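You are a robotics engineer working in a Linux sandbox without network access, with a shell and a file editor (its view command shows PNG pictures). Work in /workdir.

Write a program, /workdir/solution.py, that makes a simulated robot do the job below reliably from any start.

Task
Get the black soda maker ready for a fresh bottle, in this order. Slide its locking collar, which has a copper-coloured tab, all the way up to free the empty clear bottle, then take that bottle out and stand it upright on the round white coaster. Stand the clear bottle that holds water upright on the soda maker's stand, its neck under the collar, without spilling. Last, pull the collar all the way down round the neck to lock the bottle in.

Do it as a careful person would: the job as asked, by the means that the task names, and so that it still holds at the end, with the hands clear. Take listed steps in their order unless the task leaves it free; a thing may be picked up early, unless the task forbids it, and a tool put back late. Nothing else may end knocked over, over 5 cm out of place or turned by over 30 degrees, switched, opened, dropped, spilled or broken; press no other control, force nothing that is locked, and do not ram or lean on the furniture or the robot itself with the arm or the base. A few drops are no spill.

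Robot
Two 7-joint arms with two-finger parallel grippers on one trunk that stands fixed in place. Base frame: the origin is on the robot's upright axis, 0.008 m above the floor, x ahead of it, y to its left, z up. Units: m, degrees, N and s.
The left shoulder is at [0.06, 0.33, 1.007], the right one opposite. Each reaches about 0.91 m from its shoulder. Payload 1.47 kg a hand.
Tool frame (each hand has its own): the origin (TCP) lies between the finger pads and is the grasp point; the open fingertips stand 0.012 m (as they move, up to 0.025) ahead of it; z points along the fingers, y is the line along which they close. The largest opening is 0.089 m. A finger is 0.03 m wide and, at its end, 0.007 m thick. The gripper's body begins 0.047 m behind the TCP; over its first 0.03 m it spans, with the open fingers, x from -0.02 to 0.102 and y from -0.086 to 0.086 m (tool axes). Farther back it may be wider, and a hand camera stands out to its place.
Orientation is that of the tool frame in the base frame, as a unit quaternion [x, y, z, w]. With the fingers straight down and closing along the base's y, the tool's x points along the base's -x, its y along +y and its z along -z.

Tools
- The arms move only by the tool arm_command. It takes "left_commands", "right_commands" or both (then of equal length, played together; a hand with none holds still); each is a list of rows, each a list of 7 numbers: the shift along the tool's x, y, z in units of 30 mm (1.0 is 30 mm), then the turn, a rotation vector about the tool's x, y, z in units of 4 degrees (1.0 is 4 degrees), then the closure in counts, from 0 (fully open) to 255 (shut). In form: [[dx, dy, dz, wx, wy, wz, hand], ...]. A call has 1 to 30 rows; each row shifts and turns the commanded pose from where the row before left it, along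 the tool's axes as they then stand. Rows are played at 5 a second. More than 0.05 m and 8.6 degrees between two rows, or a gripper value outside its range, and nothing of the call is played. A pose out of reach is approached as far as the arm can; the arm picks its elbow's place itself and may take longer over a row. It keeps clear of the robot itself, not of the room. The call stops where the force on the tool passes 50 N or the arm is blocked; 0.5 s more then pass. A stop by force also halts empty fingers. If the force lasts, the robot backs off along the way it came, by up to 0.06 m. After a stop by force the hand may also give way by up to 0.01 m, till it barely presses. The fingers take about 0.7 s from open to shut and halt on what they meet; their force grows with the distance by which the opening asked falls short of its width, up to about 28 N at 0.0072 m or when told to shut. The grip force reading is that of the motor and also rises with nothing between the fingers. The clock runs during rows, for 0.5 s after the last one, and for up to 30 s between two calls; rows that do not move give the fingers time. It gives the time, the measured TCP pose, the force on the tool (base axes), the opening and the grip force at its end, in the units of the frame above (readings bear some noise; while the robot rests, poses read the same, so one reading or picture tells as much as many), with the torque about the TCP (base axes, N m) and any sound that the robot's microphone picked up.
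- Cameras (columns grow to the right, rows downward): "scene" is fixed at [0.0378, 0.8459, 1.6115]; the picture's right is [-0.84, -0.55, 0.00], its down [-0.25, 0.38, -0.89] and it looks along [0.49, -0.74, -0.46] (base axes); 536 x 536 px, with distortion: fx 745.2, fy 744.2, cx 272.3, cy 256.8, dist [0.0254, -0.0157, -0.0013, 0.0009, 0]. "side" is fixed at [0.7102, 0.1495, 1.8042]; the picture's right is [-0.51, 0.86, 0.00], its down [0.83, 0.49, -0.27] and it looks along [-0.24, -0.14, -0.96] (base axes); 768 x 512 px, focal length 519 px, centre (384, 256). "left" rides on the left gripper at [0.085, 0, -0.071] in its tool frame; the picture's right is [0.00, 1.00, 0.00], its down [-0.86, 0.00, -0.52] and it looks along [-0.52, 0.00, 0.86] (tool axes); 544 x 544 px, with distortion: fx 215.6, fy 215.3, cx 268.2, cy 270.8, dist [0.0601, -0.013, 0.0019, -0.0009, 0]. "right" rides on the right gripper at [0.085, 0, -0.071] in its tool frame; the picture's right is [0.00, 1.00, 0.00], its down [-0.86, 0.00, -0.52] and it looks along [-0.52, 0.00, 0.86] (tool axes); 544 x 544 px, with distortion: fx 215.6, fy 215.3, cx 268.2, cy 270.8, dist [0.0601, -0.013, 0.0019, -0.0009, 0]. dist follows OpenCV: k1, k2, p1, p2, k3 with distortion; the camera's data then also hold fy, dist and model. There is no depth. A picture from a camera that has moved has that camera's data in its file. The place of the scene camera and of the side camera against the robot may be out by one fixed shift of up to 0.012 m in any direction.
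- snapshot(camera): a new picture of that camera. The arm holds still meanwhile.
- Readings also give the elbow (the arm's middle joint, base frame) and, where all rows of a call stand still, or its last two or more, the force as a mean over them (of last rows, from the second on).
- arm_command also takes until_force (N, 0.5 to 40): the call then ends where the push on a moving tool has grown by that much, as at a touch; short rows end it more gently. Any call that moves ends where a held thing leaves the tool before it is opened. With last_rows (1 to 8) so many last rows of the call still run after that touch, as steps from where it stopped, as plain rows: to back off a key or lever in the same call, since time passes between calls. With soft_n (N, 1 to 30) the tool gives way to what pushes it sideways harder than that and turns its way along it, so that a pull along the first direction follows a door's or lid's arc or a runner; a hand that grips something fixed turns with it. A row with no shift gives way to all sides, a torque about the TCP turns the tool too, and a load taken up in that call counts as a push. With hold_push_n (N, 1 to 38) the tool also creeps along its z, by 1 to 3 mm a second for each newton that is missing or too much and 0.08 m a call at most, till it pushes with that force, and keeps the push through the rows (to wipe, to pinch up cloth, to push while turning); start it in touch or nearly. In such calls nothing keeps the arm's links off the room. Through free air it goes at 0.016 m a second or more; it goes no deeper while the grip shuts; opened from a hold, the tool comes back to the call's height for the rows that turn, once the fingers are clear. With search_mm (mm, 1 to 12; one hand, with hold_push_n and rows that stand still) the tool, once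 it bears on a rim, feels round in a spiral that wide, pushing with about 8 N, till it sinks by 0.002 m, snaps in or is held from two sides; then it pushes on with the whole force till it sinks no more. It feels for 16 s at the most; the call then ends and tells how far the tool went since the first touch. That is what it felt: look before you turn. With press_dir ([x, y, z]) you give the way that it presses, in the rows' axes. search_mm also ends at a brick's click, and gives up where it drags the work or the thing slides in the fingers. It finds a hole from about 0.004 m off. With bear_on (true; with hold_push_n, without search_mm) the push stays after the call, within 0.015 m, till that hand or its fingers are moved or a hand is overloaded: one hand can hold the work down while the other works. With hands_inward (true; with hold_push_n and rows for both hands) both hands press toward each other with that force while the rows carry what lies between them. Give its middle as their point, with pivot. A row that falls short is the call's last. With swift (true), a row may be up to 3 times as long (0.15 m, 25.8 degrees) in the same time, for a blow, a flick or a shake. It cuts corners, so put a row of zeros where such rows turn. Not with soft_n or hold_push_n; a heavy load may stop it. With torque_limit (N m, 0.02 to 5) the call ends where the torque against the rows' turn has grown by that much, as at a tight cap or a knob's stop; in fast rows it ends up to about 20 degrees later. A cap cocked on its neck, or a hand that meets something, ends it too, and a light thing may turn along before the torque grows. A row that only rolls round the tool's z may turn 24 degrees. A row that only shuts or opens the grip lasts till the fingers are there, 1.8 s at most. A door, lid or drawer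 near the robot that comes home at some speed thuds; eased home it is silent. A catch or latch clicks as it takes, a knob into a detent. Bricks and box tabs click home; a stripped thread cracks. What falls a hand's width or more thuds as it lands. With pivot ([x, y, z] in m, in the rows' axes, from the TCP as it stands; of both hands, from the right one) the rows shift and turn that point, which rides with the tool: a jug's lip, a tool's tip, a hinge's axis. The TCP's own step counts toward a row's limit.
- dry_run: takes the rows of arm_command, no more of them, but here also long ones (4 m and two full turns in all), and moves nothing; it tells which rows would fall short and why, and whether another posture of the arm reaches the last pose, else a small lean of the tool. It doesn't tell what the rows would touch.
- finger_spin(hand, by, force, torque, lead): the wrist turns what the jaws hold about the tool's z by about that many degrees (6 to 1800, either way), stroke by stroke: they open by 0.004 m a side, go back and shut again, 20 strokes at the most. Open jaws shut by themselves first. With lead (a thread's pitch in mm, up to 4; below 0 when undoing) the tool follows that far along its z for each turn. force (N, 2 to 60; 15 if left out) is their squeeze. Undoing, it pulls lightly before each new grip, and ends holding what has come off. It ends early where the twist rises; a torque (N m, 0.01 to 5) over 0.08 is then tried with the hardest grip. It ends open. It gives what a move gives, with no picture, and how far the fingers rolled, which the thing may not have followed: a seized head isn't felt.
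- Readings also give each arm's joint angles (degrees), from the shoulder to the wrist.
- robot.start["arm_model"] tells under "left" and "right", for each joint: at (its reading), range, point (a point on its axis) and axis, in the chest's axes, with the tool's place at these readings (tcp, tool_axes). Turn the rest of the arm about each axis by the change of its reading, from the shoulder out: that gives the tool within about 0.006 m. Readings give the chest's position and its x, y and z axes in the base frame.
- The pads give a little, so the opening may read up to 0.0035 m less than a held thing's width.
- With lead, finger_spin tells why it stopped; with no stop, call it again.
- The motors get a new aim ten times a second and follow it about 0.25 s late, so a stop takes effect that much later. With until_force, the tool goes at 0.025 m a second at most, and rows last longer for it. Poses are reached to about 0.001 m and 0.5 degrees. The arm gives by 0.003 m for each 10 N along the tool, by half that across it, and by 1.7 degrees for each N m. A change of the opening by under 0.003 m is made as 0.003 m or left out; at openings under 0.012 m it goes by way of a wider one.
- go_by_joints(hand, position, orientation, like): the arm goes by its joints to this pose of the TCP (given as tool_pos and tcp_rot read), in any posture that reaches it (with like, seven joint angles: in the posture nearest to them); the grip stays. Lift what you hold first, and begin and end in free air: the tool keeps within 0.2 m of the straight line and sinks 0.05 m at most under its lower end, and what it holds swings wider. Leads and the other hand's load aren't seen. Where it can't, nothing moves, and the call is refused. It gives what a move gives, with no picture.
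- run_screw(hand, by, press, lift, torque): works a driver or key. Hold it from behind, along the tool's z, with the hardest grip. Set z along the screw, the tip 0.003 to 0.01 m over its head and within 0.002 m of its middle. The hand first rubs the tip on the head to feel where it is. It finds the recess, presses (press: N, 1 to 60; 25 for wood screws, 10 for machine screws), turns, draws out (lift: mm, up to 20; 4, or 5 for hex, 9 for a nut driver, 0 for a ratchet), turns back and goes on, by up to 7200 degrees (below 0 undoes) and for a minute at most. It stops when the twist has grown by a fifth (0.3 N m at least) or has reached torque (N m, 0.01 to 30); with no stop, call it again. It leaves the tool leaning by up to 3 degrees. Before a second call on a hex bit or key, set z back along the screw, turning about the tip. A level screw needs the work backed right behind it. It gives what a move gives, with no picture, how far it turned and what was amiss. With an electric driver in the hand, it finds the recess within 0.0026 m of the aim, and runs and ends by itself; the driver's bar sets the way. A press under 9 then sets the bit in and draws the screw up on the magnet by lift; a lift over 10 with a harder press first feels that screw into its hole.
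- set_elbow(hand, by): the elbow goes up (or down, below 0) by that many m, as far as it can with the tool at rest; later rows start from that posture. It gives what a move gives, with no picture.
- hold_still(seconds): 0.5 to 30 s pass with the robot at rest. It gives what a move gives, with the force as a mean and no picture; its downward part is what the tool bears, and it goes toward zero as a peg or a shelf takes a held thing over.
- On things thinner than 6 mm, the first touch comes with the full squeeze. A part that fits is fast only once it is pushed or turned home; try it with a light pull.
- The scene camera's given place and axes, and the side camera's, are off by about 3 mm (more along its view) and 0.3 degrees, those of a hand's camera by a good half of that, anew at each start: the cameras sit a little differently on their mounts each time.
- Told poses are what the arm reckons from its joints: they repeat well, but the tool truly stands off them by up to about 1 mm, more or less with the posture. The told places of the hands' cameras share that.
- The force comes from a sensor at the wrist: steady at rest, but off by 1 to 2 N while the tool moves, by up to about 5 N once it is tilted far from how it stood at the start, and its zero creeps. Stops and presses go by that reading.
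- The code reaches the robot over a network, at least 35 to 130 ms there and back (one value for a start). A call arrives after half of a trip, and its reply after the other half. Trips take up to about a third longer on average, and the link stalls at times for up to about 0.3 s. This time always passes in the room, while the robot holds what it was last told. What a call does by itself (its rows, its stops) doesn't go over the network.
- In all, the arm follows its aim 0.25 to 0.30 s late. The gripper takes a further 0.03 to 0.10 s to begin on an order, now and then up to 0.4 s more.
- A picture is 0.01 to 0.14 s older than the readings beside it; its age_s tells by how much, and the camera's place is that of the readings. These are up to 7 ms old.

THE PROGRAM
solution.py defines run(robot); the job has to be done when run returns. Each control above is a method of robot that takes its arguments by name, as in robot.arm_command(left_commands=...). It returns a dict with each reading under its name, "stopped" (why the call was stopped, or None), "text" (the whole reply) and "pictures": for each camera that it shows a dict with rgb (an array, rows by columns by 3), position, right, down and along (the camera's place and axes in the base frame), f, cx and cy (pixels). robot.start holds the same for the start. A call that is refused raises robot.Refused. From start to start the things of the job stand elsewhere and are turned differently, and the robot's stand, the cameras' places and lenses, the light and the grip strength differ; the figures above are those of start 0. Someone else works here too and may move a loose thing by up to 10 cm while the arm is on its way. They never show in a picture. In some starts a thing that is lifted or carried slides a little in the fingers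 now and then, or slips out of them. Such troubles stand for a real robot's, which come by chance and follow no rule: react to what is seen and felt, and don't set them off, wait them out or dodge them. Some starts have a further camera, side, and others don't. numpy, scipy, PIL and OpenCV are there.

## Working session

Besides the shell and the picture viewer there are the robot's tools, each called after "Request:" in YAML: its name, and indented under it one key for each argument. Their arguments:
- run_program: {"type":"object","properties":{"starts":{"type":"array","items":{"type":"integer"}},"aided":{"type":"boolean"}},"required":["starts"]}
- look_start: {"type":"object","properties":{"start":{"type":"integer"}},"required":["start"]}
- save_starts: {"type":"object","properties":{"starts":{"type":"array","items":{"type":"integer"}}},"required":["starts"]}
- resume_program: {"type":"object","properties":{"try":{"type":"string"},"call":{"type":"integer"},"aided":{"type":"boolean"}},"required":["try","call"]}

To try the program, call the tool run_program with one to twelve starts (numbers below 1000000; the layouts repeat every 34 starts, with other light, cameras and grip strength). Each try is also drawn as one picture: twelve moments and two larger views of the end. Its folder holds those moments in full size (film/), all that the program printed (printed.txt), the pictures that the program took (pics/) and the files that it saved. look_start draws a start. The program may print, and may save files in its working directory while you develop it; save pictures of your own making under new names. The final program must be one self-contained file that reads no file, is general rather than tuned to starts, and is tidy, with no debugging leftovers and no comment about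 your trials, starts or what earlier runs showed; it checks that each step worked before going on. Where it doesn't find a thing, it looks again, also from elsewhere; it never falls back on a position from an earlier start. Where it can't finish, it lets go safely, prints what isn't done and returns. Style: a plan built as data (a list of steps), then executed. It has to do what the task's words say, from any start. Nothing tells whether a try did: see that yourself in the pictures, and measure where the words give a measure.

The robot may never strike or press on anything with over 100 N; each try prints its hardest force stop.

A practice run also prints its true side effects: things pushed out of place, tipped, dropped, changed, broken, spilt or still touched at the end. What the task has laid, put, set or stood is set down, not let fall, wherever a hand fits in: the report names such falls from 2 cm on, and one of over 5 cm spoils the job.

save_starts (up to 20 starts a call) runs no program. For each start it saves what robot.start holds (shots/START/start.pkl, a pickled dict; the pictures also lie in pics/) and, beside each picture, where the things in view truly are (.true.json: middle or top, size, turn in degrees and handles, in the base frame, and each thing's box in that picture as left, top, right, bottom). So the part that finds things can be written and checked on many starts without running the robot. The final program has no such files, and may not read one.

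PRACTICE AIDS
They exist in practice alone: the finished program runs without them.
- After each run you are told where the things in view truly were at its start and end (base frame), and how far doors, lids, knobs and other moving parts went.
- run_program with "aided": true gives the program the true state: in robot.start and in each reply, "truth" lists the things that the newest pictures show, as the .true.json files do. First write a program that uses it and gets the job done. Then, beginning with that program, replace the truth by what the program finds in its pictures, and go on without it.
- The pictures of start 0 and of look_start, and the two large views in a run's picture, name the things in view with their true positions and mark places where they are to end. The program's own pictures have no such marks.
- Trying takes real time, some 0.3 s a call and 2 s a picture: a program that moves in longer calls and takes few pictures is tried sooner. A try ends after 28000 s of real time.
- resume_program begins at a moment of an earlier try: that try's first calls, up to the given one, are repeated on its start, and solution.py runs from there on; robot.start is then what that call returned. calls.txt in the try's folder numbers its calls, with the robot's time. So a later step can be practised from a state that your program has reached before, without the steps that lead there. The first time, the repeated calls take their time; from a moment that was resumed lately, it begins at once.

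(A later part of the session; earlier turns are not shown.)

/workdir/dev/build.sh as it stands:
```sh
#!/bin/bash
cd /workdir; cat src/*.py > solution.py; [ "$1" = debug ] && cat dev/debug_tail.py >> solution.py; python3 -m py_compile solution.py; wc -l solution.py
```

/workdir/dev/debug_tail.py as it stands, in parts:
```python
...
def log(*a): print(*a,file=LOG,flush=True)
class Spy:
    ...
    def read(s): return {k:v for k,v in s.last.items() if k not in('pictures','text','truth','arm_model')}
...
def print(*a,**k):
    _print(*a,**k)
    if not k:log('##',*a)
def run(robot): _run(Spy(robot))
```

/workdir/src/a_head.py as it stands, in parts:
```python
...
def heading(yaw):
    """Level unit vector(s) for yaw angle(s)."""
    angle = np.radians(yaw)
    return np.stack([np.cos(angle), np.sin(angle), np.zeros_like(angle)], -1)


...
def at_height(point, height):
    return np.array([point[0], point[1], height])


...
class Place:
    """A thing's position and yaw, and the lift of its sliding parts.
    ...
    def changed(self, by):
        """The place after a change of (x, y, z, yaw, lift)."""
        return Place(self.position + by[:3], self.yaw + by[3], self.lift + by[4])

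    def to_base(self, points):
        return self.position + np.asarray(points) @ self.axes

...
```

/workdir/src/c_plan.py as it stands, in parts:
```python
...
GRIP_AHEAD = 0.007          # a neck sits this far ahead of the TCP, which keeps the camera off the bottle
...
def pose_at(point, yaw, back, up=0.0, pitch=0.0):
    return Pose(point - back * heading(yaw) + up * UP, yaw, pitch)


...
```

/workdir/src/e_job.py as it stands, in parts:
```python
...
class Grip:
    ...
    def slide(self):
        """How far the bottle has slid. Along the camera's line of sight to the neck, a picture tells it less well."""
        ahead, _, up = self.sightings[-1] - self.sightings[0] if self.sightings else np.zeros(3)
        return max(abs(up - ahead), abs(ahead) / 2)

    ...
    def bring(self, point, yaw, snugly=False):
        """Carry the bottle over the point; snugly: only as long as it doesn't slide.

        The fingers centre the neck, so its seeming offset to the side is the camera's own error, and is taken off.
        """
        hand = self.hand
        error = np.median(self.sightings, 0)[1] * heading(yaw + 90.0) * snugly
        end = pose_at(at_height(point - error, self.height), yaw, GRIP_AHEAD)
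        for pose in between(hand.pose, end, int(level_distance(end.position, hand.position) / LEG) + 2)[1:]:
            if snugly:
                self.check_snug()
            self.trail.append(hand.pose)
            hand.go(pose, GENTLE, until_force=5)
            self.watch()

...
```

Request:
run_program:
  starts: [0,19]
  aided: true

```text
start 0: the program ran to its end; ended at 219 s after 150 calls; force stops 0; side effects: none; picture: runs/009_start0/film.png
truly, at the start (base frame, m): soda maker sealing collar middle [0.744, -0.047, 1.031], slid to 0.0358 (shut 0.0, open 0.036); soda bottle middle [0.751, -0.047, 0.905], turned 1.0 degrees; blank coaster middle [0.615, -0.178, 0.765], turned 27.0 degrees; soda bottle middle [0.704, 0.173, 0.885], turned 127.0 degrees; soda maker stand top [0.751, -0.047, 0.782], turned -89.0 degrees
truly, at the end (base frame, m): soda maker sealing collar middle [0.744, -0.047, 1.031], slid to 0.0356 (shut 0.0, open 0.036); soda bottle middle [0.62, -0.181, 0.891], turned -3.0 degrees; blank coaster middle [0.615, -0.178, 0.765], turned 27.0 degrees; soda bottle middle [0.753, -0.047, 0.905], turned 116.0 degrees; soda maker stand top [0.751, -0.047, 0.782], turned -89.0 degrees; vitamin bottle cap middle [0.582, 0.329, 0.9], turned -81.0 degrees; lipstick cap middle [0.531, 0.268, 0.814], turned -88.0 degrees; lipstick middle [0.531, 0.268, 0.795], turned -88.0 degrees; vitamin bottle middle [0.582, 0.329, 0.832], turned -81.0 degrees; toner bottle lid middle [0.643, 0.451, 0.929], turned to -0.0 degrees (shut 0.0, open 130.0); face cream jar lid middle [0.555, 0.399, 0.81], turned -97.0 degrees
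truly, parts that move: soda maker sealing collar slides from 0 (shut) to 36 (open) mm: 35.8 at the start, -0 to 35.8 on the way, 35.6 at the end; toner bottle lid turns from 0 (shut) to 130 (open) degrees: -0 at the start, -0 to -0 on the way, -0 at the end; soda maker gas button slides from 0 (shut) to 5 (open) mm: -0 at the start, -0 to -0 on the way, -0 at the end; blush compact lid turns from 0 (shut) to 120 (open) degrees: -0 at the start, -0 to -0 on the way, -0 at the end; micellar water bottle lid turns from 0 (shut) to 130 (open) degrees: -0 at the start, -0 to -0 on the way, -0 at the end
Next: slide the collar all the way up.
Next: stand the empty bottle on the coaster.
Next: stand the water bottle under the collar.
Next: pull the collar all the way down round its neck.
Done: the water bottle is locked in, and the empty one stands on the coaster.

start 19: the program ran to its end; ended at 256 s after 194 calls; force stops 0; side effects: none; picture: runs/009_start19/film.png
truly, at the start (base frame, m): soda maker sealing collar middle [0.719, -0.085, 1.031], slid to 0.0358 (shut 0.0, open 0.036); soda bottle middle [0.725, -0.086, 0.905], turned -5.0 degrees; blank coaster middle [0.557, -0.234, 0.765], turned -26.0 degrees; soda bottle middle [0.585, -0.081, 0.885], turned -96.0 degrees; soda maker stand top [0.725, -0.086, 0.782], turned -95.0 degrees
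truly, at the end (base frame, m): soda maker sealing collar middle [0.719, -0.085, 1.031], slid to 0.0358 (shut 0.0, open 0.036); soda bottle middle [0.557, -0.234, 0.891], turned -5.0 degrees; blank coaster middle [0.557, -0.234, 0.765], turned -26.0 degrees; soda bottle middle [0.727, -0.084, 0.905], turned -86.0 degrees; soda maker stand top [0.725, -0.086, 0.782], turned -95.0 degrees; vitamin bottle cap middle [0.601, 0.307, 0.9], turned -88.0 degrees; lipstick cap middle [0.543, 0.252, 0.814], turned -94.0 degrees; lipstick middle [0.543, 0.252, 0.795], turned -94.0 degrees; vitamin bottle middle [0.601, 0.307, 0.832], turned -88.0 degrees; soda maker gas button middle [0.767, -0.09, 1.188], slid to -0.0 (shut 0.0, open 0.005); toner bottle lid middle [0.675, 0.421, 0.929], turned to -0.0 degrees (shut 0.0, open 130.0); face cream jar lid middle [0.582, 0.379, 0.81], turned -103.0 degrees
truly, parts that move: soda maker sealing collar slides from 0 (shut) to 36 (open) mm: 35.8 at the start, -0 to 35.8 on the way, 35.8 at the end; toner bottle lid turns from 0 (shut) to 130 (open) degrees: -0 at the start, -0 to -0 on the way, -0 at the end; soda maker gas button slides from 0 (shut) to 5 (open) mm: -0 at the start, -0 to -0 on the way, -0 at the end; blush compact lid turns from 0 (shut) to 120 (open) degrees: -0 at the start, -0 to -0 on the way, -0 at the end; micellar water bottle lid turns from 0 (shut) to 130 (open) degrees: -0 at the start, -0 to -0 on the way, -0 at the end
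Next: clear the way to the soda maker.
Next: slide the collar all the way up.
Next: stand the empty bottle on the coaster.
Next: stand the water bottle under the collar.
Next: pull the collar all the way down round its neck.
Done: the water bottle is locked in, and the empty one stands on the coaster.
```

```bash
cd /workdir && cat > dev/log.sh <<'EOF'
#!/bin/bash
# usage: log.sh run pattern [width]
grep -E "${2:-.}" /workdir/runs/$1/log.txt | sed "s/stopped in row/STOP/; s/(\(left\|right\) hand): the force on the tool changed.*//" | tr -s ' ' | cut -c1-${3:-150}
EOF
dev/log.sh 009_start0 '=|!|##|set_down|push_to|steady'
```

```text
 = note_machine [ 0.7488 -0.0482 0.7859] 1.4 -0.0019 [0.45]
 = see coaster [ 0.6139 -0.1786 0.7643] [0.4, 0.35, 0.62]
 = see water bottle [0.7021 0.1714 0.7655] [0.43]
 = see empty bottle [ 0.7493 -0.0483 0.7855] [0.22, 0.21]
## Next: slide the collar all the way up.
 = note_machine [ 0.7558 -0.0467 0.7859] 1.3 -0.0030 [0.53]
 = note_machine [ 0.7519 -0.0466 0.7859] 1.2 0.0002 [0.56]
18 steady_machine<slide_collar l 26.3 [0.6334, -0.0195, 1.2557] [-13.6 25.1] F [-0.7, 0.4, 0.7] w 0.0 
19 steady_machine<slide_collar l 29.2 [0.73, -0.0424, 1.2264] [-13.5 24.9] F [0.0, 0.6, 1.0] w 0.0 
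20 steady_machine<slide_collar l 32.8 [0.7303, -0.0429, 1.2042] [-13.4 24.9] F [-0.4, 0.4, 1.6] w 0.0 STOP 15 
21 load<steady_machine l 34.0 [0.7303, -0.0429, 1.2042] [-13.5 24.9] F [-0.3, 0.3, 1.3] w 0.0 
22 steady_machine<slide_collar l 36.6 [0.7294, -0.0423, 1.2031] [-13.9 22.3] F [4.2, -0.6, 21.0] w 0.0 
23 load<steady_machine l 37.7 [0.7294, -0.0423, 1.2031] [-13.9 22.3] F [3.8, -0.6, 21.0] w 0.0 
25 push_to_stop<g r 45.1 [0.6794, -0.0482, 1.0424] [1.5 0. ] F [1.1, 0.7, -3.2] w 0.0 
26 push_to_stop<g r 46.8 [0.6792, -0.0481, 1.0438] [1.6 0.5] F [1.4, 0.6, -6.3] w 0.0 STOP 6 
 = push_to_stop -0.0036
 = note_machine [ 0.7514 -0.0469 0.7859] 1.3 0.0359 [0.57]
 = note_machine [ 0.7507 -0.048 0.7823] 1.4 0.0345 [0.45]
 = see coaster [ 0.6146 -0.1793 0.7627] [0.62]
 = see water bottle [0.7022 0.1714 0.7645] [0.42]
 = see empty bottle [ 0.7487 -0.0489 0.783 ] [0.3]
## Next: stand the empty bottle on the coaster.
 = carry_ways [('right', 1, 0, -5), ('right', -1, 40, 30), ('left', -1, -50, -65), ('left', 1, -5, -30)]
 = see empty bottle [ 0.7517 -0.0455 0.7825] [0.47]
 = see empty bottle [ 0.7447 -0.0472 0.7803] [0.54]
 = see empty bottle [ 0.745 -0.0473 0.782 ] [0.44]
 = watch [ 3.5 0.3 -0.7] slide 0.0 [0.41, 0.5]
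 = watch [ 3.4 0.5 -0.1] slide 0.6 [0.5]
 = watch [ 3.4 0.3 -0.6] slide 0.1 [0.48]
 = watch [4.3 0.9 0.5] slide 0.4 [0.46]
 = watch [ 3.8 1.1 -0.7] slide 0.4 [0.46]
 = watch [ 4. 0.4 -0.1] slide 0.3 [0.51]
 = watch [4. 0.8 0.3] slide 0.5 [0.54]
 = watch [4. 0.4 0.3] slide 0.4 [0.53]
 = see coaster [ 0.6149 -0.1802 0.7627] [0.48]
72 set_down<carry r 105.4 [0.6087, -0.1794, 1.0085] [-3.2 -0. ] F [0.1, -0.3, 0.5] w 0.0404 STOP 13 
73 set_opening<set_down r 106.9 [0.6082, -0.1789, 1.0086] [-3.9 0.1] F [0.0, 0.4, 0.1] w 0.0636 
 = see coaster [ 0.6156 -0.1786 0.7616] [0.61]
 = see empty bottle [ 0.6189 -0.1802 0.7693] [0.47]
 = check_in_place empty bottle [ 3.2202 -1.6198]
 = note_machine [ 0.7511 -0.0481 0.7823] 1.4 0.0343 [0.47]
 = see coaster [ 0.6149 -0.1797 0.7627] [0.51]
 = see water bottle [0.7023 0.1713 0.7644] [0.42]
 = see empty bottle [ 0.6197 -0.1819 0.7695] [0.33]
## Next: stand the water bottle under the collar.
 = carry_ways [('left', 1, 5, -5), ('right', 1, 20, 0), ('left', -1, -35, -50)]
 = note_machine [ 0.7534 -0.0478 0.7823] 1.1 0.0338 [0.54]
 = note_machine [ 0.7504 -0.0477 0.7823] 1.5 0.0355 [0.54]
 = see water bottle [0.704 0.1724 0.7637] [0.47]
 = see water bottle [0.7032 0.1734 0.7635] [0.44]
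 = see water bottle [0.7032 0.1732 0.7638] [0.44]
 = watch [-1.1 -0.6 -0.1] slide 0.0 [0.5, 0.52]
 = watch [-0.4 -0.5 0.2] slide 0.4 [0.52]
 = watch [ 1.9 -0.4 3.8] slide 1.5 [0.4]
 = watch [ 0.8 -0.8 2.5] slide 1.0 [0.47]
 = watch [ 2.1 -0.3 3.9] slide 1.6 [0.44]
 = watch [-0.5 -0.6 0.6] slide 0.3 [0.43]
 = watch [-0.3 -0.7 0.5] slide 0.4 [0.51]
 = watch [-0.4 -0.5 0.5] slide 0.4 [0.5]
115 set_down<carry l 165.4 [0.7438, -0.0458, 1.0219] [-3.7 -0.3] F [0.5, -0.5, -1.4] w 0.042 STOP 8 
116 set_opening<set_down l 167.3 [0.7437, -0.0458, 1.0218] [-3.6 -0.3] F [-0.5, 0.1, 0.7] w 0.0636 
 = note_machine [ 0.7504 -0.0475 0.7823] 1.6 0.0357 [0.53]
 = see water bottle [ 0.7527 -0.0469 0.7821] [0.49]
 = check_in_place water bottle [2.2706 0.6045]
 = note_machine [ 0.7511 -0.0481 0.7823] 1.5 0.0341 [0.43]
 = see coaster [ 0.615 -0.1798 0.7626] [0.51]
 = see water bottle [ 0.7523 -0.049 0.7832] [0.38]
 = see empty bottle [ 0.6196 -0.182 0.7695] [0.33]
## Next: pull the collar all the way down round its neck.
 = note_machine [ 0.7558 -0.0469 0.7823] 1.3 0.0332 [0.56]
 = note_machine [ 0.7522 -0.0467 0.7823] 1.2 0.0359 [0.58]
 = note_machine [ 0.7521 -0.0467 0.7823] 1.2 0.0359 [0.58]
 = see water bottle [ 0.752 -0.0473 0.7837] [0.48]
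 = check_in_place water bottle [-0.1303 -0.6364]
136 push_to_stop<g r 200.2 [0.6799, -0.0473, 1.0636] [ 1.4 -0.2] F [0.5, 0.3, 3.1] w 0.0 
137 push_to_stop<g r 204.6 [0.6793, -0.0473, 1.0496] [ 1.3 -2. ] F [-0.9, -0.2, 4.2] w 0.0 STOP 19 
 = push_to_stop -0.0008
 = note_machine [ 0.752 -0.0465 0.7823] 1.1 0.0005 [0.56]
 = note_machine [ 0.7514 -0.0484 0.7823] 1.4 -0.0008 [0.42]
 = see coaster [ 0.6149 -0.18 0.7625] [0.51]
 = see water bottle [ 0.7521 -0.049 0.7832] [0.34]
 = see empty bottle [ 0.6196 -0.1821 0.7695] [0.34]
## Done: the water bottle is locked in, and the empty one stands on the coaster.
```

View /workdir/runs/009_start0/film.png

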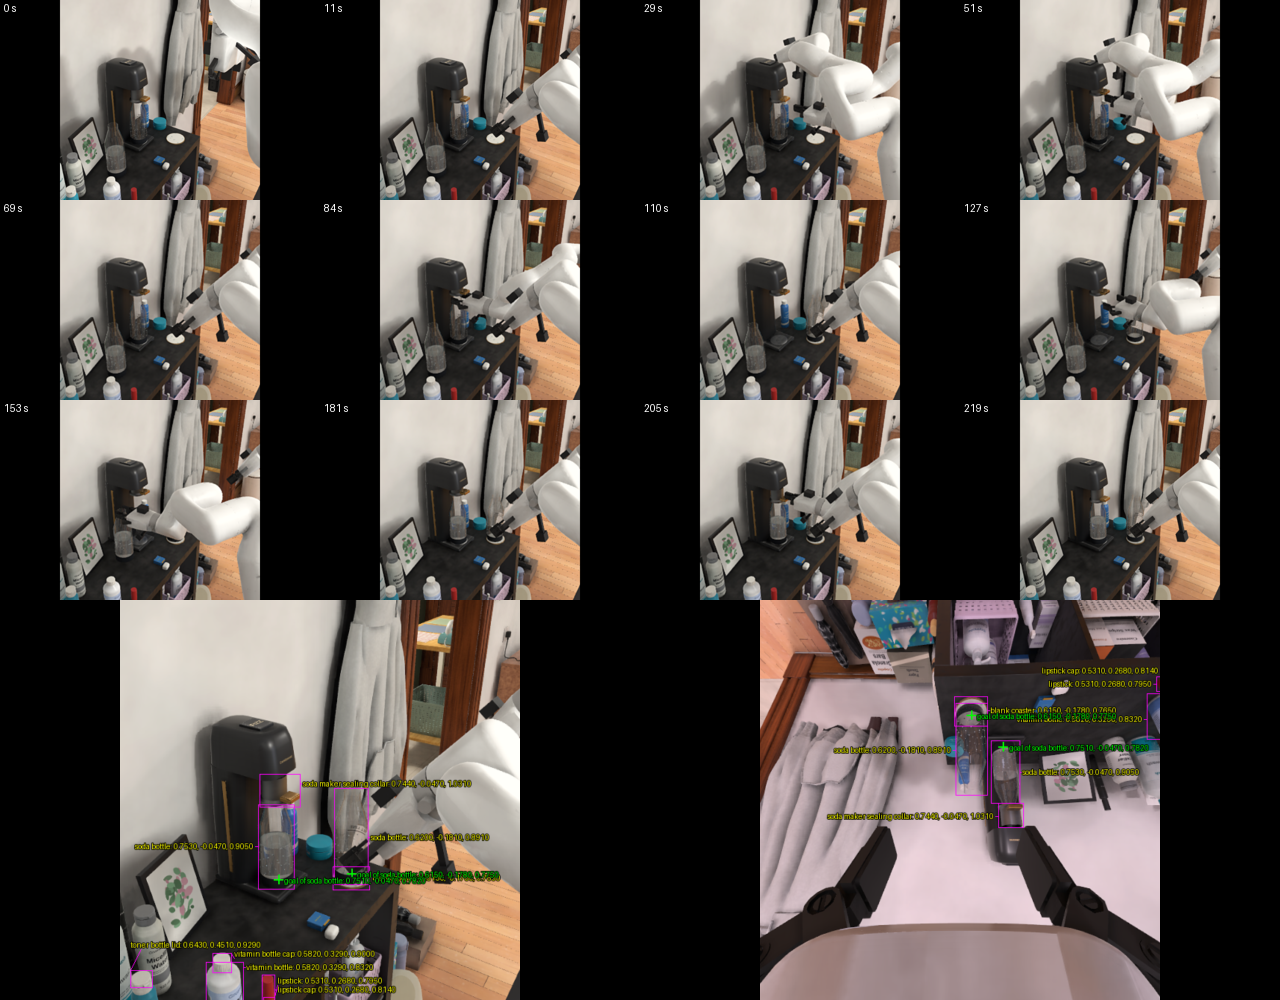

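```bash
cd /workdir && python3 - <<'EOF'
s=open('src/e_job.py').read()
def rep(a,b):
    global s
    assert s.count(a)==1,a
    s=s.replace(a,b)
rep('''        """Carry the bottle over the point; snugly: only as long as it doesn't slide.

        The fingers centre the neck, so its seeming offset to the side is the camera's own error, and is taken off.
        """
        hand = self.hand
        error = np.median(self.sightings, 0)[1] * heading(yaw + 90.0) * snugly
        end = pose_at(at_height(point - error, self.height), yaw, GRIP_AHEAD)
''','''        """Carry the bottle over the point.

        snugly: only as long as it doesn't slide, and to a point as this hand's camera saw it. The fingers centre
        the neck, so its seeming offset to the side is that camera's error.
        """
        hand = self.hand
        offset = np.median(self.sightings, 0) * [0.7, snugly, 0.0]
        end = pose_at(at_height(Place(point, yaw).to_base(-offset), self.height), yaw, GRIP_AHEAD)
''')
open('src/e_job.py','w').write(s)
s=open('dev/debug_tail.py').read()
rep("    _print(*a,**k)\n","    if k or not a[0].startswith('Next'):_print(*a,**k)\n")
open('dev/debug_tail.py','w').write(s)
EOF
dev/build.sh debug
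```

```text
1247 solution.py
```

Request:
run_program:
  starts: [101,102,103,104,105,106,107,108,109,110]
  aided: true

```text
start 101: the program ran to its end; ended at 830 s after 486 calls; force stops 0; side effects: none; picture: runs/010_start101/film.png
truly, at the start (base frame, m): soda maker sealing collar middle [0.736, -0.061, 1.04], slid to 0.0358 (shut 0.0, open 0.036); soda bottle middle [0.742, -0.061, 0.914], turned -1.0 degrees; blank coaster middle [0.576, -0.21, 0.774], turned -27.0 degrees; soda bottle middle [0.566, 0.157, 0.894], turned 40.0 degrees; soda maker stand top [0.742, -0.061, 0.791], turned -91.0 degrees
truly, at the end (base frame, m): soda maker sealing collar middle [0.736, -0.061, 1.076], slid to 0.0 (shut 0.0, open 0.036); soda bottle middle [0.742, -0.061, 0.914], turned -1.0 degrees; blank coaster middle [0.576, -0.21, 0.774], turned -27.0 degrees; soda bottle middle [0.566, 0.157, 0.894], turned 40.0 degrees; soda maker stand top [0.742, -0.061, 0.791], turned -91.0 degrees; vitamin bottle cap middle [0.588, 0.321, 0.909], turned -83.0 degrees; lipstick cap middle [0.536, 0.262, 0.823], turned -90.0 degrees; lipstick middle [0.536, 0.262, 0.804], turned -90.0 degrees; vitamin bottle middle [0.588, 0.321, 0.841], turned -83.0 degrees; toner bottle lid middle [0.654, 0.44, 0.938], turned to -0.0 degrees (shut 0.0, open 130.0); face cream jar lid middle [0.565, 0.391, 0.819], turned -99.0 degrees
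truly, parts that move: soda maker sealing collar slides from 0 (shut) to 36 (open) mm: 35.8 at the start, -0 to 35.8 on the way, 0 at the end; toner bottle lid turns from 0 (shut) to 130 (open) degrees: -0 at the start, -0 to -0 on the way, -0 at the end; soda maker gas button slides from 0 (shut) to 5 (open) mm: -0 at the start, -0 to -0 on the way, -0 at the end; blush compact lid turns from 0 (shut) to 120 (open) degrees: -0 at the start, -0 to -0 on the way, -0 at the end; micellar water bottle lid turns from 0 (shut) to 130 (open) degrees: -0 at the start, -0 to -0 on the way, -0 at the end
Setback: the left hand fell short of its aim.
Setback: the left hand fell short of its aim.
Setback: the left hand fell short of its aim.
Setback: the left hand fell short of its aim.
Setback: the left hand fell short of its aim.
Setback: the left hand fell short of its aim.
Setback: the left hand fell short of its aim.
Setback: the left hand fell short of its aim.
Setback: the left hand fell short of its aim.
Setback: the left hand fell short of its aim.
Setback: the left hand fell short of its aim.
Setback: the left hand fell short of its aim.
Setback: the left hand fell short of its aim.
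Setback: the left hand fell short of its aim.
Setback: the left hand fell short of its aim.
Setback: the left hand fell short of its aim.
Not done: slide the collar all the way up; stand the empty bottle on the coaster; stand the water bottle under the collar; pull the collar all the way down round its neck.

start 102: the program ran to its end; ended at 763 s after 486 calls; force stops 0; side effects: none; picture: runs/010_start102/film.png
truly, at the start (base frame, m): soda maker sealing collar middle [0.744, -0.047, 1.046], slid to 0.0358 (shut 0.0, open 0.036); soda bottle middle [0.751, -0.047, 0.919], turned 1.0 degrees; blank coaster middle [0.615, -0.178, 0.78], turned 27.0 degrees; soda bottle middle [0.704, 0.173, 0.899], turned 127.0 degrees; soda maker stand top [0.751, -0.047, 0.797], turned -89.0 degrees; vitamin bottle cap middle [0.582, 0.329, 0.914], turned -81.0 degrees; soda maker gas button middle [0.793, -0.046, 1.202], slid to -0.0 (shut 0.0, open 0.005); lipstick cap middle [0.531, 0.268, 0.828], turned -88.0 degrees
truly, at the end (base frame, m): soda maker sealing collar middle [0.744, -0.047, 1.082], slid to 0.0 (shut 0.0, open 0.036); soda bottle middle [0.75, -0.047, 0.919], turned 1.0 degrees; blank coaster middle [0.615, -0.178, 0.78], turned 27.0 degrees; soda bottle middle [0.704, 0.173, 0.899], turned 127.0 degrees; soda maker stand top [0.75, -0.047, 0.797], turned -89.0 degrees; vitamin bottle cap middle [0.582, 0.329, 0.914], turned -81.0 degrees; lipstick cap middle [0.531, 0.268, 0.828], turned -88.0 degrees; lipstick middle [0.531, 0.268, 0.81], turned -88.0 degrees; vitamin bottle middle [0.582, 0.329, 0.846], turned -81.0 degrees; toner bottle lid middle [0.643, 0.451, 0.943], turned to -0.0 degrees (shut 0.0, open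 130.0); face cream jar lid middle [0.555, 0.399, 0.824], turned -97.0 degrees; face cream jar middle [0.555, 0.399, 0.802], turned -97.0 degrees
truly, parts that move: soda maker sealing collar slides from 0 (shut) to 36 (open) mm: 35.8 at the start, -0 to 35.8 on the way, 0 at the end; soda maker gas button slides from 0 (shut) to 5 (open) mm: -0 at the start, -0 to -0 on the way, -0 at the end; toner bottle lid turns from 0 (shut) to 130 (open) degrees: -0 at the start, -0 to -0 on the way, -0 at the end; blush compact lid turns from 0 (shut) to 120 (open) degrees: -0 at the start, -0 to -0 on the way, -0 at the end; micellar water bottle lid turns from 0 (shut) to 130 (open) degrees: -0 at the start, -0 to -0 on the way, -0 at the end
Setback: the left hand fell short of its aim.
Setback: the left hand fell short of its aim.
Setback: the left hand fell short of its aim.
Setback: the left hand fell short of its aim.
Setback: the left hand fell short of its aim.
Setback: the left hand fell short of its aim.
Setback: the left hand fell short of its aim.
Setback: the left hand fell short of its aim.
Setback: the left hand fell short of its aim.
Setback: the left hand fell short of its aim.
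Setback: the left hand fell short of its aim.
Setback: the left hand fell short of its aim.
Setback: the left hand fell short of its aim.
Setback: the left hand fell short of its aim.
Setback: the left hand fell short of its aim.
Setback: the left hand fell short of its aim.
Not done: slide the collar all the way up; stand the empty bottle on the coaster; stand the water bottle under the collar; pull the collar all the way down round its neck.

start 103: the program ran to its end; ended at 310 s after 218 calls; force stops 0; side effects: none; picture: runs/010_start103/film.png
truly, at the start (base frame, m): soda maker sealing collar middle [0.711, -0.044, 1.033], slid to 0.0358 (shut 0.0, open 0.036); soda bottle middle [0.717, -0.044, 0.906], turned 3.0 degrees; blank coaster middle [0.549, -0.226, 0.767], turned -165.0 degrees; soda bottle middle [0.567, 0.18, 0.886], turned 54.0 degrees; soda maker stand top [0.717, -0.044, 0.784], turned -87.0 degrees; vitamin bottle cap middle [0.539, 0.328, 0.901], turned -80.0 degrees; lipstick cap middle [0.49, 0.266, 0.815], turned -86.0 degrees; soda maker gas button middle [0.759, -0.042, 1.189], slid to -0.0 (shut 0.0, open 0.005)
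truly, at the end (base frame, m): soda maker sealing collar middle [0.711, -0.044, 1.033], slid to 0.0358 (shut 0.0, open 0.036); soda bottle middle [0.553, -0.227, 0.892], turned -7.0 degrees; blank coaster middle [0.549, -0.226, 0.767], turned -165.0 degrees; soda bottle middle [0.718, -0.044, 0.906], turned 44.0 degrees; soda maker stand top [0.717, -0.044, 0.784], turned -87.0 degrees; vitamin bottle cap middle [0.539, 0.328, 0.901], turned -80.0 degrees; lipstick cap middle [0.49, 0.266, 0.815], turned -86.0 degrees; vitamin bottle middle [0.539, 0.328, 0.833], turned -80.0 degrees; lipstick middle [0.49, 0.266, 0.797], turned -86.0 degrees; toner bottle lid middle [0.597, 0.451, 0.93], turned to -0.0 degrees (shut 0.0, open 130.0); face cream jar lid middle [0.511, 0.397, 0.811], turned -95.0 degrees; micellar water bottle lid middle [0.707, 0.351, 0.95], turned to -0.0 degrees (shut 0.0, open 130.0); soda maker gas button middle [0.759, -0.042, 1.189], slid to -0.0 (shut 0.0, open 0.005); face cream jar middle [0.511, 0.397, 0.789], turned -95.0 degrees; mouthwash bottle cap middle [0.704, 0.446, 0.996], turned -87.0 degrees
truly, parts that move: soda maker sealing collar slides from 0 (shut) to 36 (open) mm: 35.8 at the start, -0 to 35.8 on the way, 35.8 at the end; soda maker gas button slides from 0 (shut) to 5 (open) mm: -0 at the start, -0 to -0 on the way, -0 at the end; toner bottle lid turns from 0 (shut) to 130 (open) degrees: -0 at the start, -0 to -0 on the way, -0 at the end; micellar water bottle lid turns from 0 (shut) to 130 (open) degrees: -0 at the start, -0 to -0 on the way, -0 at the end; blush compact lid turns from 0 (shut) to 120 (open) degrees: -0 at the start, -0 to -0 on the way, -0 at the end
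Setback: the left hand fell short of its aim.
Setback: the left hand fell short of its aim.
Done: the water bottle is locked in, and the empty one stands on the coaster.

start 104: the program ran to its end; ended at 600 s after 549 calls; force stops 0; side effects: none; picture: runs/010_start104/film.png
truly, at the start (base frame, m): soda maker sealing collar middle [0.746, -0.073, 1.031], slid to 0.0358 (shut 0.0, open 0.036); soda bottle middle [0.753, -0.073, 0.904], turned 6.0 degrees; blank coaster middle [0.602, -0.272, 0.765], turned 179.0 degrees; soda bottle middle [0.591, 0.188, 0.884], turned 74.0 degrees; soda maker stand top [0.753, -0.073, 0.782], turned -84.0 degrees; soda maker gas button middle [0.795, -0.068, 1.187], slid to -0.0 (shut 0.0, open 0.005)
truly, at the end (base frame, m): soda maker sealing collar middle [0.743, -0.076, 1.066], slid to 0.0 (shut 0.0, open 0.036); soda bottle middle [0.595, -0.272, 0.89], turned -77.0 degrees; blank coaster middle [0.602, -0.272, 0.765], turned 178.0 degrees; soda bottle middle [0.591, 0.188, 0.884], turned 74.0 degrees; soda maker stand top [0.749, -0.075, 0.782], turned -83.0 degrees; vitamin bottle cap middle [0.555, 0.289, 0.899], turned -76.0 degrees; lipstick cap middle [0.509, 0.224, 0.813], turned -83.0 degrees; toner bottle lid middle [0.606, 0.415, 0.928], turned to -0.0 degrees (shut 0.0, open 130.0); vitamin bottle middle [0.555, 0.289, 0.831], turned -76.0 degrees; lipstick middle [0.509, 0.224, 0.795], turned -83.0 degrees; face cream jar lid middle [0.523, 0.356, 0.809], turned -92.0 degrees; face cream jar middle [0.523, 0.356, 0.787], turned -92.0 degrees; micellar water bottle lid middle [0.722, 0.321, 0.948], turned to -0.0 degrees (shut 0.0, open 130.0); mouthwash bottle cap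 middle [0.713, 0.416, 0.994], turned -84.0 degrees; toner bottle middle [0.607, 0.415, 0.843], turned -91.0 degrees
truly, parts that move: soda maker sealing collar slides from 0 (shut) to 36 (open) mm: 35.8 at the start, -0 to 35.8 on the way, 0 at the end; soda maker gas button slides from 0 (shut) to 5 (open) mm: -0 at the start, -0 to -0 on the way, -0 at the end; toner bottle lid turns from 0 (shut) to 130 (open) degrees: -0 at the start, -0 to -0 on the way, -0 at the end; micellar water bottle lid turns from 0 (shut) to 130 (open) degrees: -0 at the start, -0 to -0 on the way, -0 at the end; blush compact lid turns from 0 (shut) to 120 (open) degrees: -0 at the start, -0 to -0 on the way, -0 at the end
Setback: the empty bottle stands off its place.
Setback: the empty bottle stands off its place.
Setback: the empty bottle stands off its place.
Setback: the empty bottle stands off its place.
Setback: the empty bottle stands off its place.
Setback: the empty bottle stands off its place.
Setback: the empty bottle stands off its place.
Setback: the empty bottle stands off its place.
Setback: the empty bottle stands off its place.
Setback: the empty bottle stands off its place.
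Setback: the empty bottle stands off its place.
Setback: the empty bottle stands off its place.
Setback: the empty bottle stands off its place.
Setback: the empty bottle stands off its place.
Setback: the empty bottle stands off its place.
Not done: stand the empty bottle on the coaster; stand the water bottle under the collar; pull the collar all the way down round its neck.

start 105: the program ran to its end; ended at 244 s after 183 calls; force stops 0; side effects: none; picture: runs/010_start105/film.png
truly, at the start (base frame, m): soda maker sealing collar middle [0.728, 0.099, 1.036], slid to 0.0358 (shut 0.0, open 0.036); soda bottle middle [0.734, 0.099, 0.909], turned 6.0 degrees; blank coaster middle [0.578, -0.105, 0.77], turned -176.0 degrees; soda bottle middle [0.608, 0.319, 0.889], turned 91.0 degrees; soda maker stand top [0.734, 0.099, 0.787], turned -84.0 degrees
truly, at the end (base frame, m): soda maker sealing collar middle [0.728, 0.099, 1.036], slid to 0.0358 (shut 0.0, open 0.036); soda bottle middle [0.578, -0.106, 0.895], turned 6.0 degrees; blank coaster middle [0.578, -0.105, 0.77], turned -176.0 degrees; soda bottle middle [0.735, 0.101, 0.909], turned 79.0 degrees; soda maker stand top [0.734, 0.099, 0.787], turned -84.0 degrees; vitamin bottle cap middle [0.533, 0.459, 0.904], turned -76.0 degrees; lipstick cap middle [0.488, 0.393, 0.818], turned -83.0 degrees; earbud case middle [0.516, 0.16, 0.778], turned -76.0 degrees; lipstick middle [0.488, 0.393, 0.8], turned -83.0 degrees; soda maker gas button middle [0.776, 0.104, 1.192], slid to -0.0 (shut 0.0, open 0.005); blush compact lid middle [0.563, 0.148, 0.781], turned to -0.0 degrees (shut 0.0, open 120.0); blush compact middle [0.564, 0.148, 0.772], turned -82.0 degrees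; vitamin bottle middle [0.533, 0.459, 0.836], turned -76.0 degrees
truly, parts that move: soda maker sealing collar slides from 0 (shut) to 36 (open) mm: 35.8 at the start, -0 to 35.8 on the way, 35.8 at the end; soda maker gas button slides from 0 (shut) to 5 (open) mm: -0 at the start, -0 to -0 on the way, -0 at the end; blush compact lid turns from 0 (shut) to 120 (open) degrees: -0 at the start, -0 to -0 on the way, -0 at the end; micellar water bottle lid turns from 0 (shut) to 130 (open) degrees: -0 at the start, -0 to -0 on the way, -0 at the end; toner bottle lid turns from 0 (shut) to 130 (open) degrees: -0 at the start, -0 to -0 on the way, -0 at the end
Setback: the left hand met something on its way.
Done: the water bottle is locked in, and the empty one stands on the coaster.

start 106: the program ran to its end; ended at 252 s after 179 calls; force stops 0; side effects: none; picture: runs/010_start106/film.png
truly, at the start (base frame, m): soda maker sealing collar middle [0.715, -0.052, 1.047], slid to 0.0358 (shut 0.0, open 0.036); soda bottle middle [0.721, -0.052, 0.921], turned 0.0 degrees; blank coaster middle [0.547, -0.18, 0.781], turned -114.0 degrees; soda bottle middle [0.617, 0.202, 0.901], turned -77.0 degrees; soda maker stand top [0.721, -0.052, 0.798], turned -90.0 degrees; soda maker gas button middle [0.763, -0.053, 1.204], slid to -0.0 (shut 0.0, open 0.005)
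truly, at the end (base frame, m): soda maker sealing collar middle [0.715, -0.052, 1.047], slid to 0.0358 (shut 0.0, open 0.036); soda bottle middle [0.55, -0.182, 0.907], turned 0.0 degrees; blank coaster middle [0.547, -0.18, 0.781], turned -114.0 degrees; soda bottle middle [0.721, -0.053, 0.921], turned -86.0 degrees; soda maker stand top [0.721, -0.052, 0.798], turned -90.0 degrees; vitamin bottle cap middle [0.562, 0.328, 0.916], turned -82.0 degrees; lipstick cap middle [0.51, 0.268, 0.83], turned -89.0 degrees; lipstick middle [0.51, 0.268, 0.811], turned -89.0 degrees; vitamin bottle middle [0.562, 0.328, 0.848], turned -82.0 degrees; toner bottle lid middle [0.627, 0.448, 0.945], turned to -0.0 degrees (shut 0.0, open 130.0); face cream jar lid middle [0.538, 0.398, 0.826], turned -98.0 degrees; face cream jar middle [0.538, 0.398, 0.803], turned -98.0 degrees; micellar water bottle lid middle [0.732, 0.343, 0.965], turned to -0.0 degrees (shut 0.0, open 130.0); soda maker gas button middle [0.763, -0.053, 1.204], slid to -0.0 (shut 0.0, open 0.005); earbud case middle [0.512, 0.033, 0.789], turned -83.0 degrees
truly, parts that move: soda maker sealing collar slides from 0 (shut) to 36 (open) mm: 35.8 at the start, -0 to 35.8 on the way, 35.8 at the end; soda maker gas button slides from 0 (shut) to 5 (open) mm: -0 at the start, -0 to -0 on the way, -0 at the end; toner bottle lid turns from 0 (shut) to 130 (open) degrees: -0 at the start, -0 to -0 on the way, -0 at the end; micellar water bottle lid turns from 0 (shut) to 130 (open) degrees: -0 at the start, -0 to -0 on the way, -0 at the end; blush compact lid turns from 0 (shut) to 120 (open) degrees: -0 at the start, -0 to -0 on the way, -0 at the end
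Setback: the left hand met something on its way.
Done: the water bottle is locked in, and the empty one stands on the coaster.

start 107: the program ran to its end; ended at 785 s after 486 calls; force stops 0; side effects: none; picture: runs/010_start107/film.png
truly, at the start (base frame, m): soda maker sealing collar middle [0.752, -0.009, 1.043], slid to 0.0358 (shut 0.0, open 0.036); soda bottle middle [0.759, -0.009, 0.916], turned 0.0 degrees; blank coaster middle [0.598, -0.175, 0.777], turned -84.0 degrees; soda bottle middle [0.669, 0.265, 0.896], turned -98.0 degrees; soda maker stand top [0.759, -0.009, 0.794], turned -90.0 degrees
truly, at the end (base frame, m): soda maker sealing collar middle [0.752, -0.009, 1.079], slid to 0.0 (shut 0.0, open 0.036); soda bottle middle [0.758, -0.009, 0.916], turned 0.0 degrees; blank coaster middle [0.598, -0.175, 0.777], turned -84.0 degrees; soda bottle middle [0.669, 0.265, 0.896], turned -98.0 degrees; soda maker stand top [0.758, -0.009, 0.794], turned -90.0 degrees; vitamin bottle cap middle [0.597, 0.37, 0.911], turned -82.0 degrees; lipstick cap middle [0.545, 0.31, 0.825], turned -89.0 degrees; vitamin bottle middle [0.597, 0.37, 0.843], turned -82.0 degrees; earbud case middle [0.548, 0.075, 0.785], turned -82.0 degrees
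truly, parts that move: soda maker sealing collar slides from 0 (shut) to 36 (open) mm: 35.8 at the start, -0 to 35.8 on the way, 0 at the end; soda maker gas button slides from 0 (shut) to 5 (open) mm: -0 at the start, -0 to -0 on the way, -0 at the end; blush compact lid turns from 0 (shut) to 120 (open) degrees: -0 at the start, -0 to -0 on the way, -0 at the end; micellar water bottle lid turns from 0 (shut) to 130 (open) degrees: -0 at the start, -0 to -0 on the way, -0 at the end
Setback: the right hand fell short of its aim.
Setback: the right hand fell short of its aim.
Setback: the right hand fell short of its aim.
Setback: the right hand fell short of its aim.
Setback: the right hand fell short of its aim.
Setback: the right hand fell short of its aim.
Setback: the right hand fell short of its aim.
Setback: the right hand fell short of its aim.
Setback: the right hand fell short of its aim.
Setback: the right hand fell short of its aim.
Setback: the right hand fell short of its aim.
Setback: the right hand fell short of its aim.
Setback: the right hand fell short of its aim.
Setback: the right hand fell short of its aim.
Setback: the right hand fell short of its aim.
Setback: the right hand fell short of its aim.
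Not done: slide the collar all the way up; stand the empty bottle on the coaster; stand the water bottle under the collar; pull the collar all the way down round its neck.

start 108: the program ran to its end; ended at 222 s after 154 calls; force stops 0; side effects: none; picture: runs/010_start108/film.png
truly, at the start (base frame, m): soda maker sealing collar middle [0.718, -0.108, 1.04], slid to 0.0358 (shut 0.0, open 0.036); soda bottle middle [0.724, -0.108, 0.913], turned -4.0 degrees; blank coaster middle [0.54, -0.278, 0.774], turned 174.0 degrees; soda bottle middle [0.662, 0.062, 0.893], turned 131.0 degrees; soda maker stand top [0.724, -0.108, 0.791], turned -94.0 degrees; vitamin bottle cap middle [0.589, 0.281, 0.908], turned -86.0 degrees; soda maker gas button middle [0.766, -0.111, 1.196], slid to -0.0 (shut 0.0, open 0.005); lipstick cap middle [0.533, 0.225, 0.822], turned -93.0 degrees
truly, at the end (base frame, m): soda maker sealing collar middle [0.718, -0.108, 1.04], slid to 0.0354 (shut 0.0, open 0.036); soda bottle middle [0.541, -0.279, 0.899], turned -14.0 degrees; blank coaster middle [0.54, -0.278, 0.774], turned 174.0 degrees; soda bottle middle [0.727, -0.106, 0.914], turned 122.0 degrees; soda maker stand top [0.724, -0.108, 0.791], turned -94.0 degrees; vitamin bottle cap middle [0.589, 0.281, 0.908], turned -86.0 degrees; lipstick cap middle [0.533, 0.225, 0.822], turned -93.0 degrees; lipstick middle [0.533, 0.225, 0.804], turned -93.0 degrees; vitamin bottle middle [0.589, 0.281, 0.84], turned -86.0 degrees; toner bottle lid middle [0.661, 0.397, 0.937], turned to -0.0 degrees (shut 0.0, open 130.0); face cream jar lid middle [0.569, 0.353, 0.818], turned -102.0 degrees; soda maker gas button middle [0.766, -0.111, 1.196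], slid to -0.0 (shut 0.0, open 0.005); face cream jar middle [0.569, 0.353, 0.796], turned -102.0 degrees
truly, parts that move: soda maker sealing collar slides from 0 (shut) to 36 (open) mm: 35.8 at the start, -0 to 35.8 on the way, 35.4 at the end; soda maker gas button slides from 0 (shut) to 5 (open) mm: -0 at the start, -0 to -0 on the way, -0 at the end; toner bottle lid turns from 0 (shut) to 130 (open) degrees: -0 at the start, -0 to -0 on the way, -0 at the end; blush compact lid turns from 0 (shut) to 120 (open) degrees: -0 at the start, -0 to -0 on the way, -0 at the end; micellar water bottle lid turns from 0 (shut) to 130 (open) degrees: -0 at the start, -0 to -0 on the way, -0 at the end
Done: the water bottle is locked in, and the empty one stands on the coaster.

start 109: the program ran to its end; ended at 217 s after 151 calls; force stops 0; side effects: none; picture: runs/010_start109/film.png
truly, at the start (base frame, m): soda maker sealing collar middle [0.71, -0.108, 1.043], slid to 0.0358 (shut 0.0, open 0.036); soda bottle middle [0.715, -0.112, 0.917], turned -46.0 degrees; blank coaster middle [0.535, -0.045, 0.777], turned 49.0 degrees; soda bottle middle [0.77, 0.099, 0.897], turned -19.0 degrees; soda maker stand top [0.715, -0.112, 0.794], turned -136.0 degrees
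truly, at the end (base frame, m): soda maker sealing collar middle [0.71, -0.108, 1.043], slid to 0.0358 (shut 0.0, open 0.036); soda bottle middle [0.537, -0.043, 0.903], turned -46.0 degrees; blank coaster middle [0.535, -0.045, 0.777], turned 49.0 degrees; soda bottle middle [0.715, -0.112, 0.917], turned -33.0 degrees; soda maker stand top [0.715, -0.112, 0.794], turned -136.0 degrees; lens solution bottle cap middle [0.656, -0.26, 0.927], turned -143.0 degrees; soda maker gas button middle [0.744, -0.143, 1.2], slid to -0.0 (shut 0.0, open 0.005); hair wax jar lid middle [0.579, -0.234, 0.809], turned -132.0 degrees; hair wax jar middle [0.579, -0.234, 0.793], turned -132.0 degrees; lens solution bottle middle [0.656, -0.26, 0.851], turned -143.0 degrees; hoodie middle [0.304, -0.661, 1.137], turned -135.0 degrees; soda maker middle [0.751, -0.15, 0.986], turned -136.0 degrees
truly, parts that move: soda maker sealing collar slides from 0 (shut) to 36 (open) mm: 35.8 at the start, -0 to 35.8 on the way, 35.8 at the end; soda maker gas button slides from 0 (shut) to 5 (open) mm: -0 at the start, -0 to -0 on the way, -0 at the end; blush compact lid turns from 0 (shut) to 120 (open) degrees: -0 at the start, -0 to -0 on the way, -0 at the end; micellar water bottle lid turns from 0 (shut) to 130 (open) degrees: -0 at the start, -0 to -0 on the way, -0 at the end
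Done: the water bottle is locked in, and the empty one stands on the coaster.

start 110: the program ran to its end; ended at 214 s after 151 calls; force stops 0; side effects: none; picture: runs/010_start110/film.png
truly, at the start (base frame, m): soda maker sealing collar middle [0.705, -0.062, 1.039], slid to 0.0358 (shut 0.0, open 0.036); soda bottle middle [0.709, -0.067, 0.912], turned -52.0 degrees; blank coaster middle [0.54, 0.002, 0.773], turned -87.0 degrees; soda bottle middle [0.832, 0.065, 0.892], turned 110.0 degrees; soda maker stand top [0.709, -0.067, 0.79], turned -142.0 degrees
truly, at the end (base frame, m): soda maker sealing collar middle [0.705, -0.062, 1.039], slid to 0.0358 (shut 0.0, open 0.036); soda bottle middle [0.542, 0.001, 0.898], turned -52.0 degrees; blank coaster middle [0.54, 0.002, 0.773], turned -87.0 degrees; soda bottle middle [0.71, -0.069, 0.912], turned 85.0 degrees; soda maker stand top [0.709, -0.067, 0.79], turned -142.0 degrees; lens solution bottle cap middle [0.636, -0.208, 0.922], turned -149.0 degrees; hoodie middle [0.244, -0.57, 1.132], turned -141.0 degrees; soda maker gas button middle [0.735, -0.1, 1.195], slid to -0.0 (shut 0.0, open 0.005); hair wax jar lid middle [0.561, -0.173, 0.804], turned -138.0 degrees; lens solution bottle middle [0.636, -0.208, 0.847], turned -149.0 degrees; hair wax jar middle [0.561, -0.173, 0.788], turned -138.0 degrees; zip jacket middle [0.287, -0.61, 1.014], turned -142.0 degrees; soda maker middle [0.742, -0.108, 0.981], turned -142.0 degrees
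truly, parts that move: soda maker sealing collar slides from 0 (shut) to 36 (open) mm: 35.8 at the start, -0 to 35.8 on the way, 35.8 at the end; soda maker gas button slides from 0 (shut) to 5 (open) mm: -0 at the start, -0 to -0 on the way, -0 at the end; blush compact lid turns from 0 (shut) to 120 (open) degrees: -0 at the start, -0 to -0 on the way, -0 at the end; micellar water bottle lid turns from 0 (shut) to 130 (open) degrees: -0 at the start, -0 to -0 on the way, -0 at the end
Done: the water bottle is locked in, and the empty one stands on the coaster.
```

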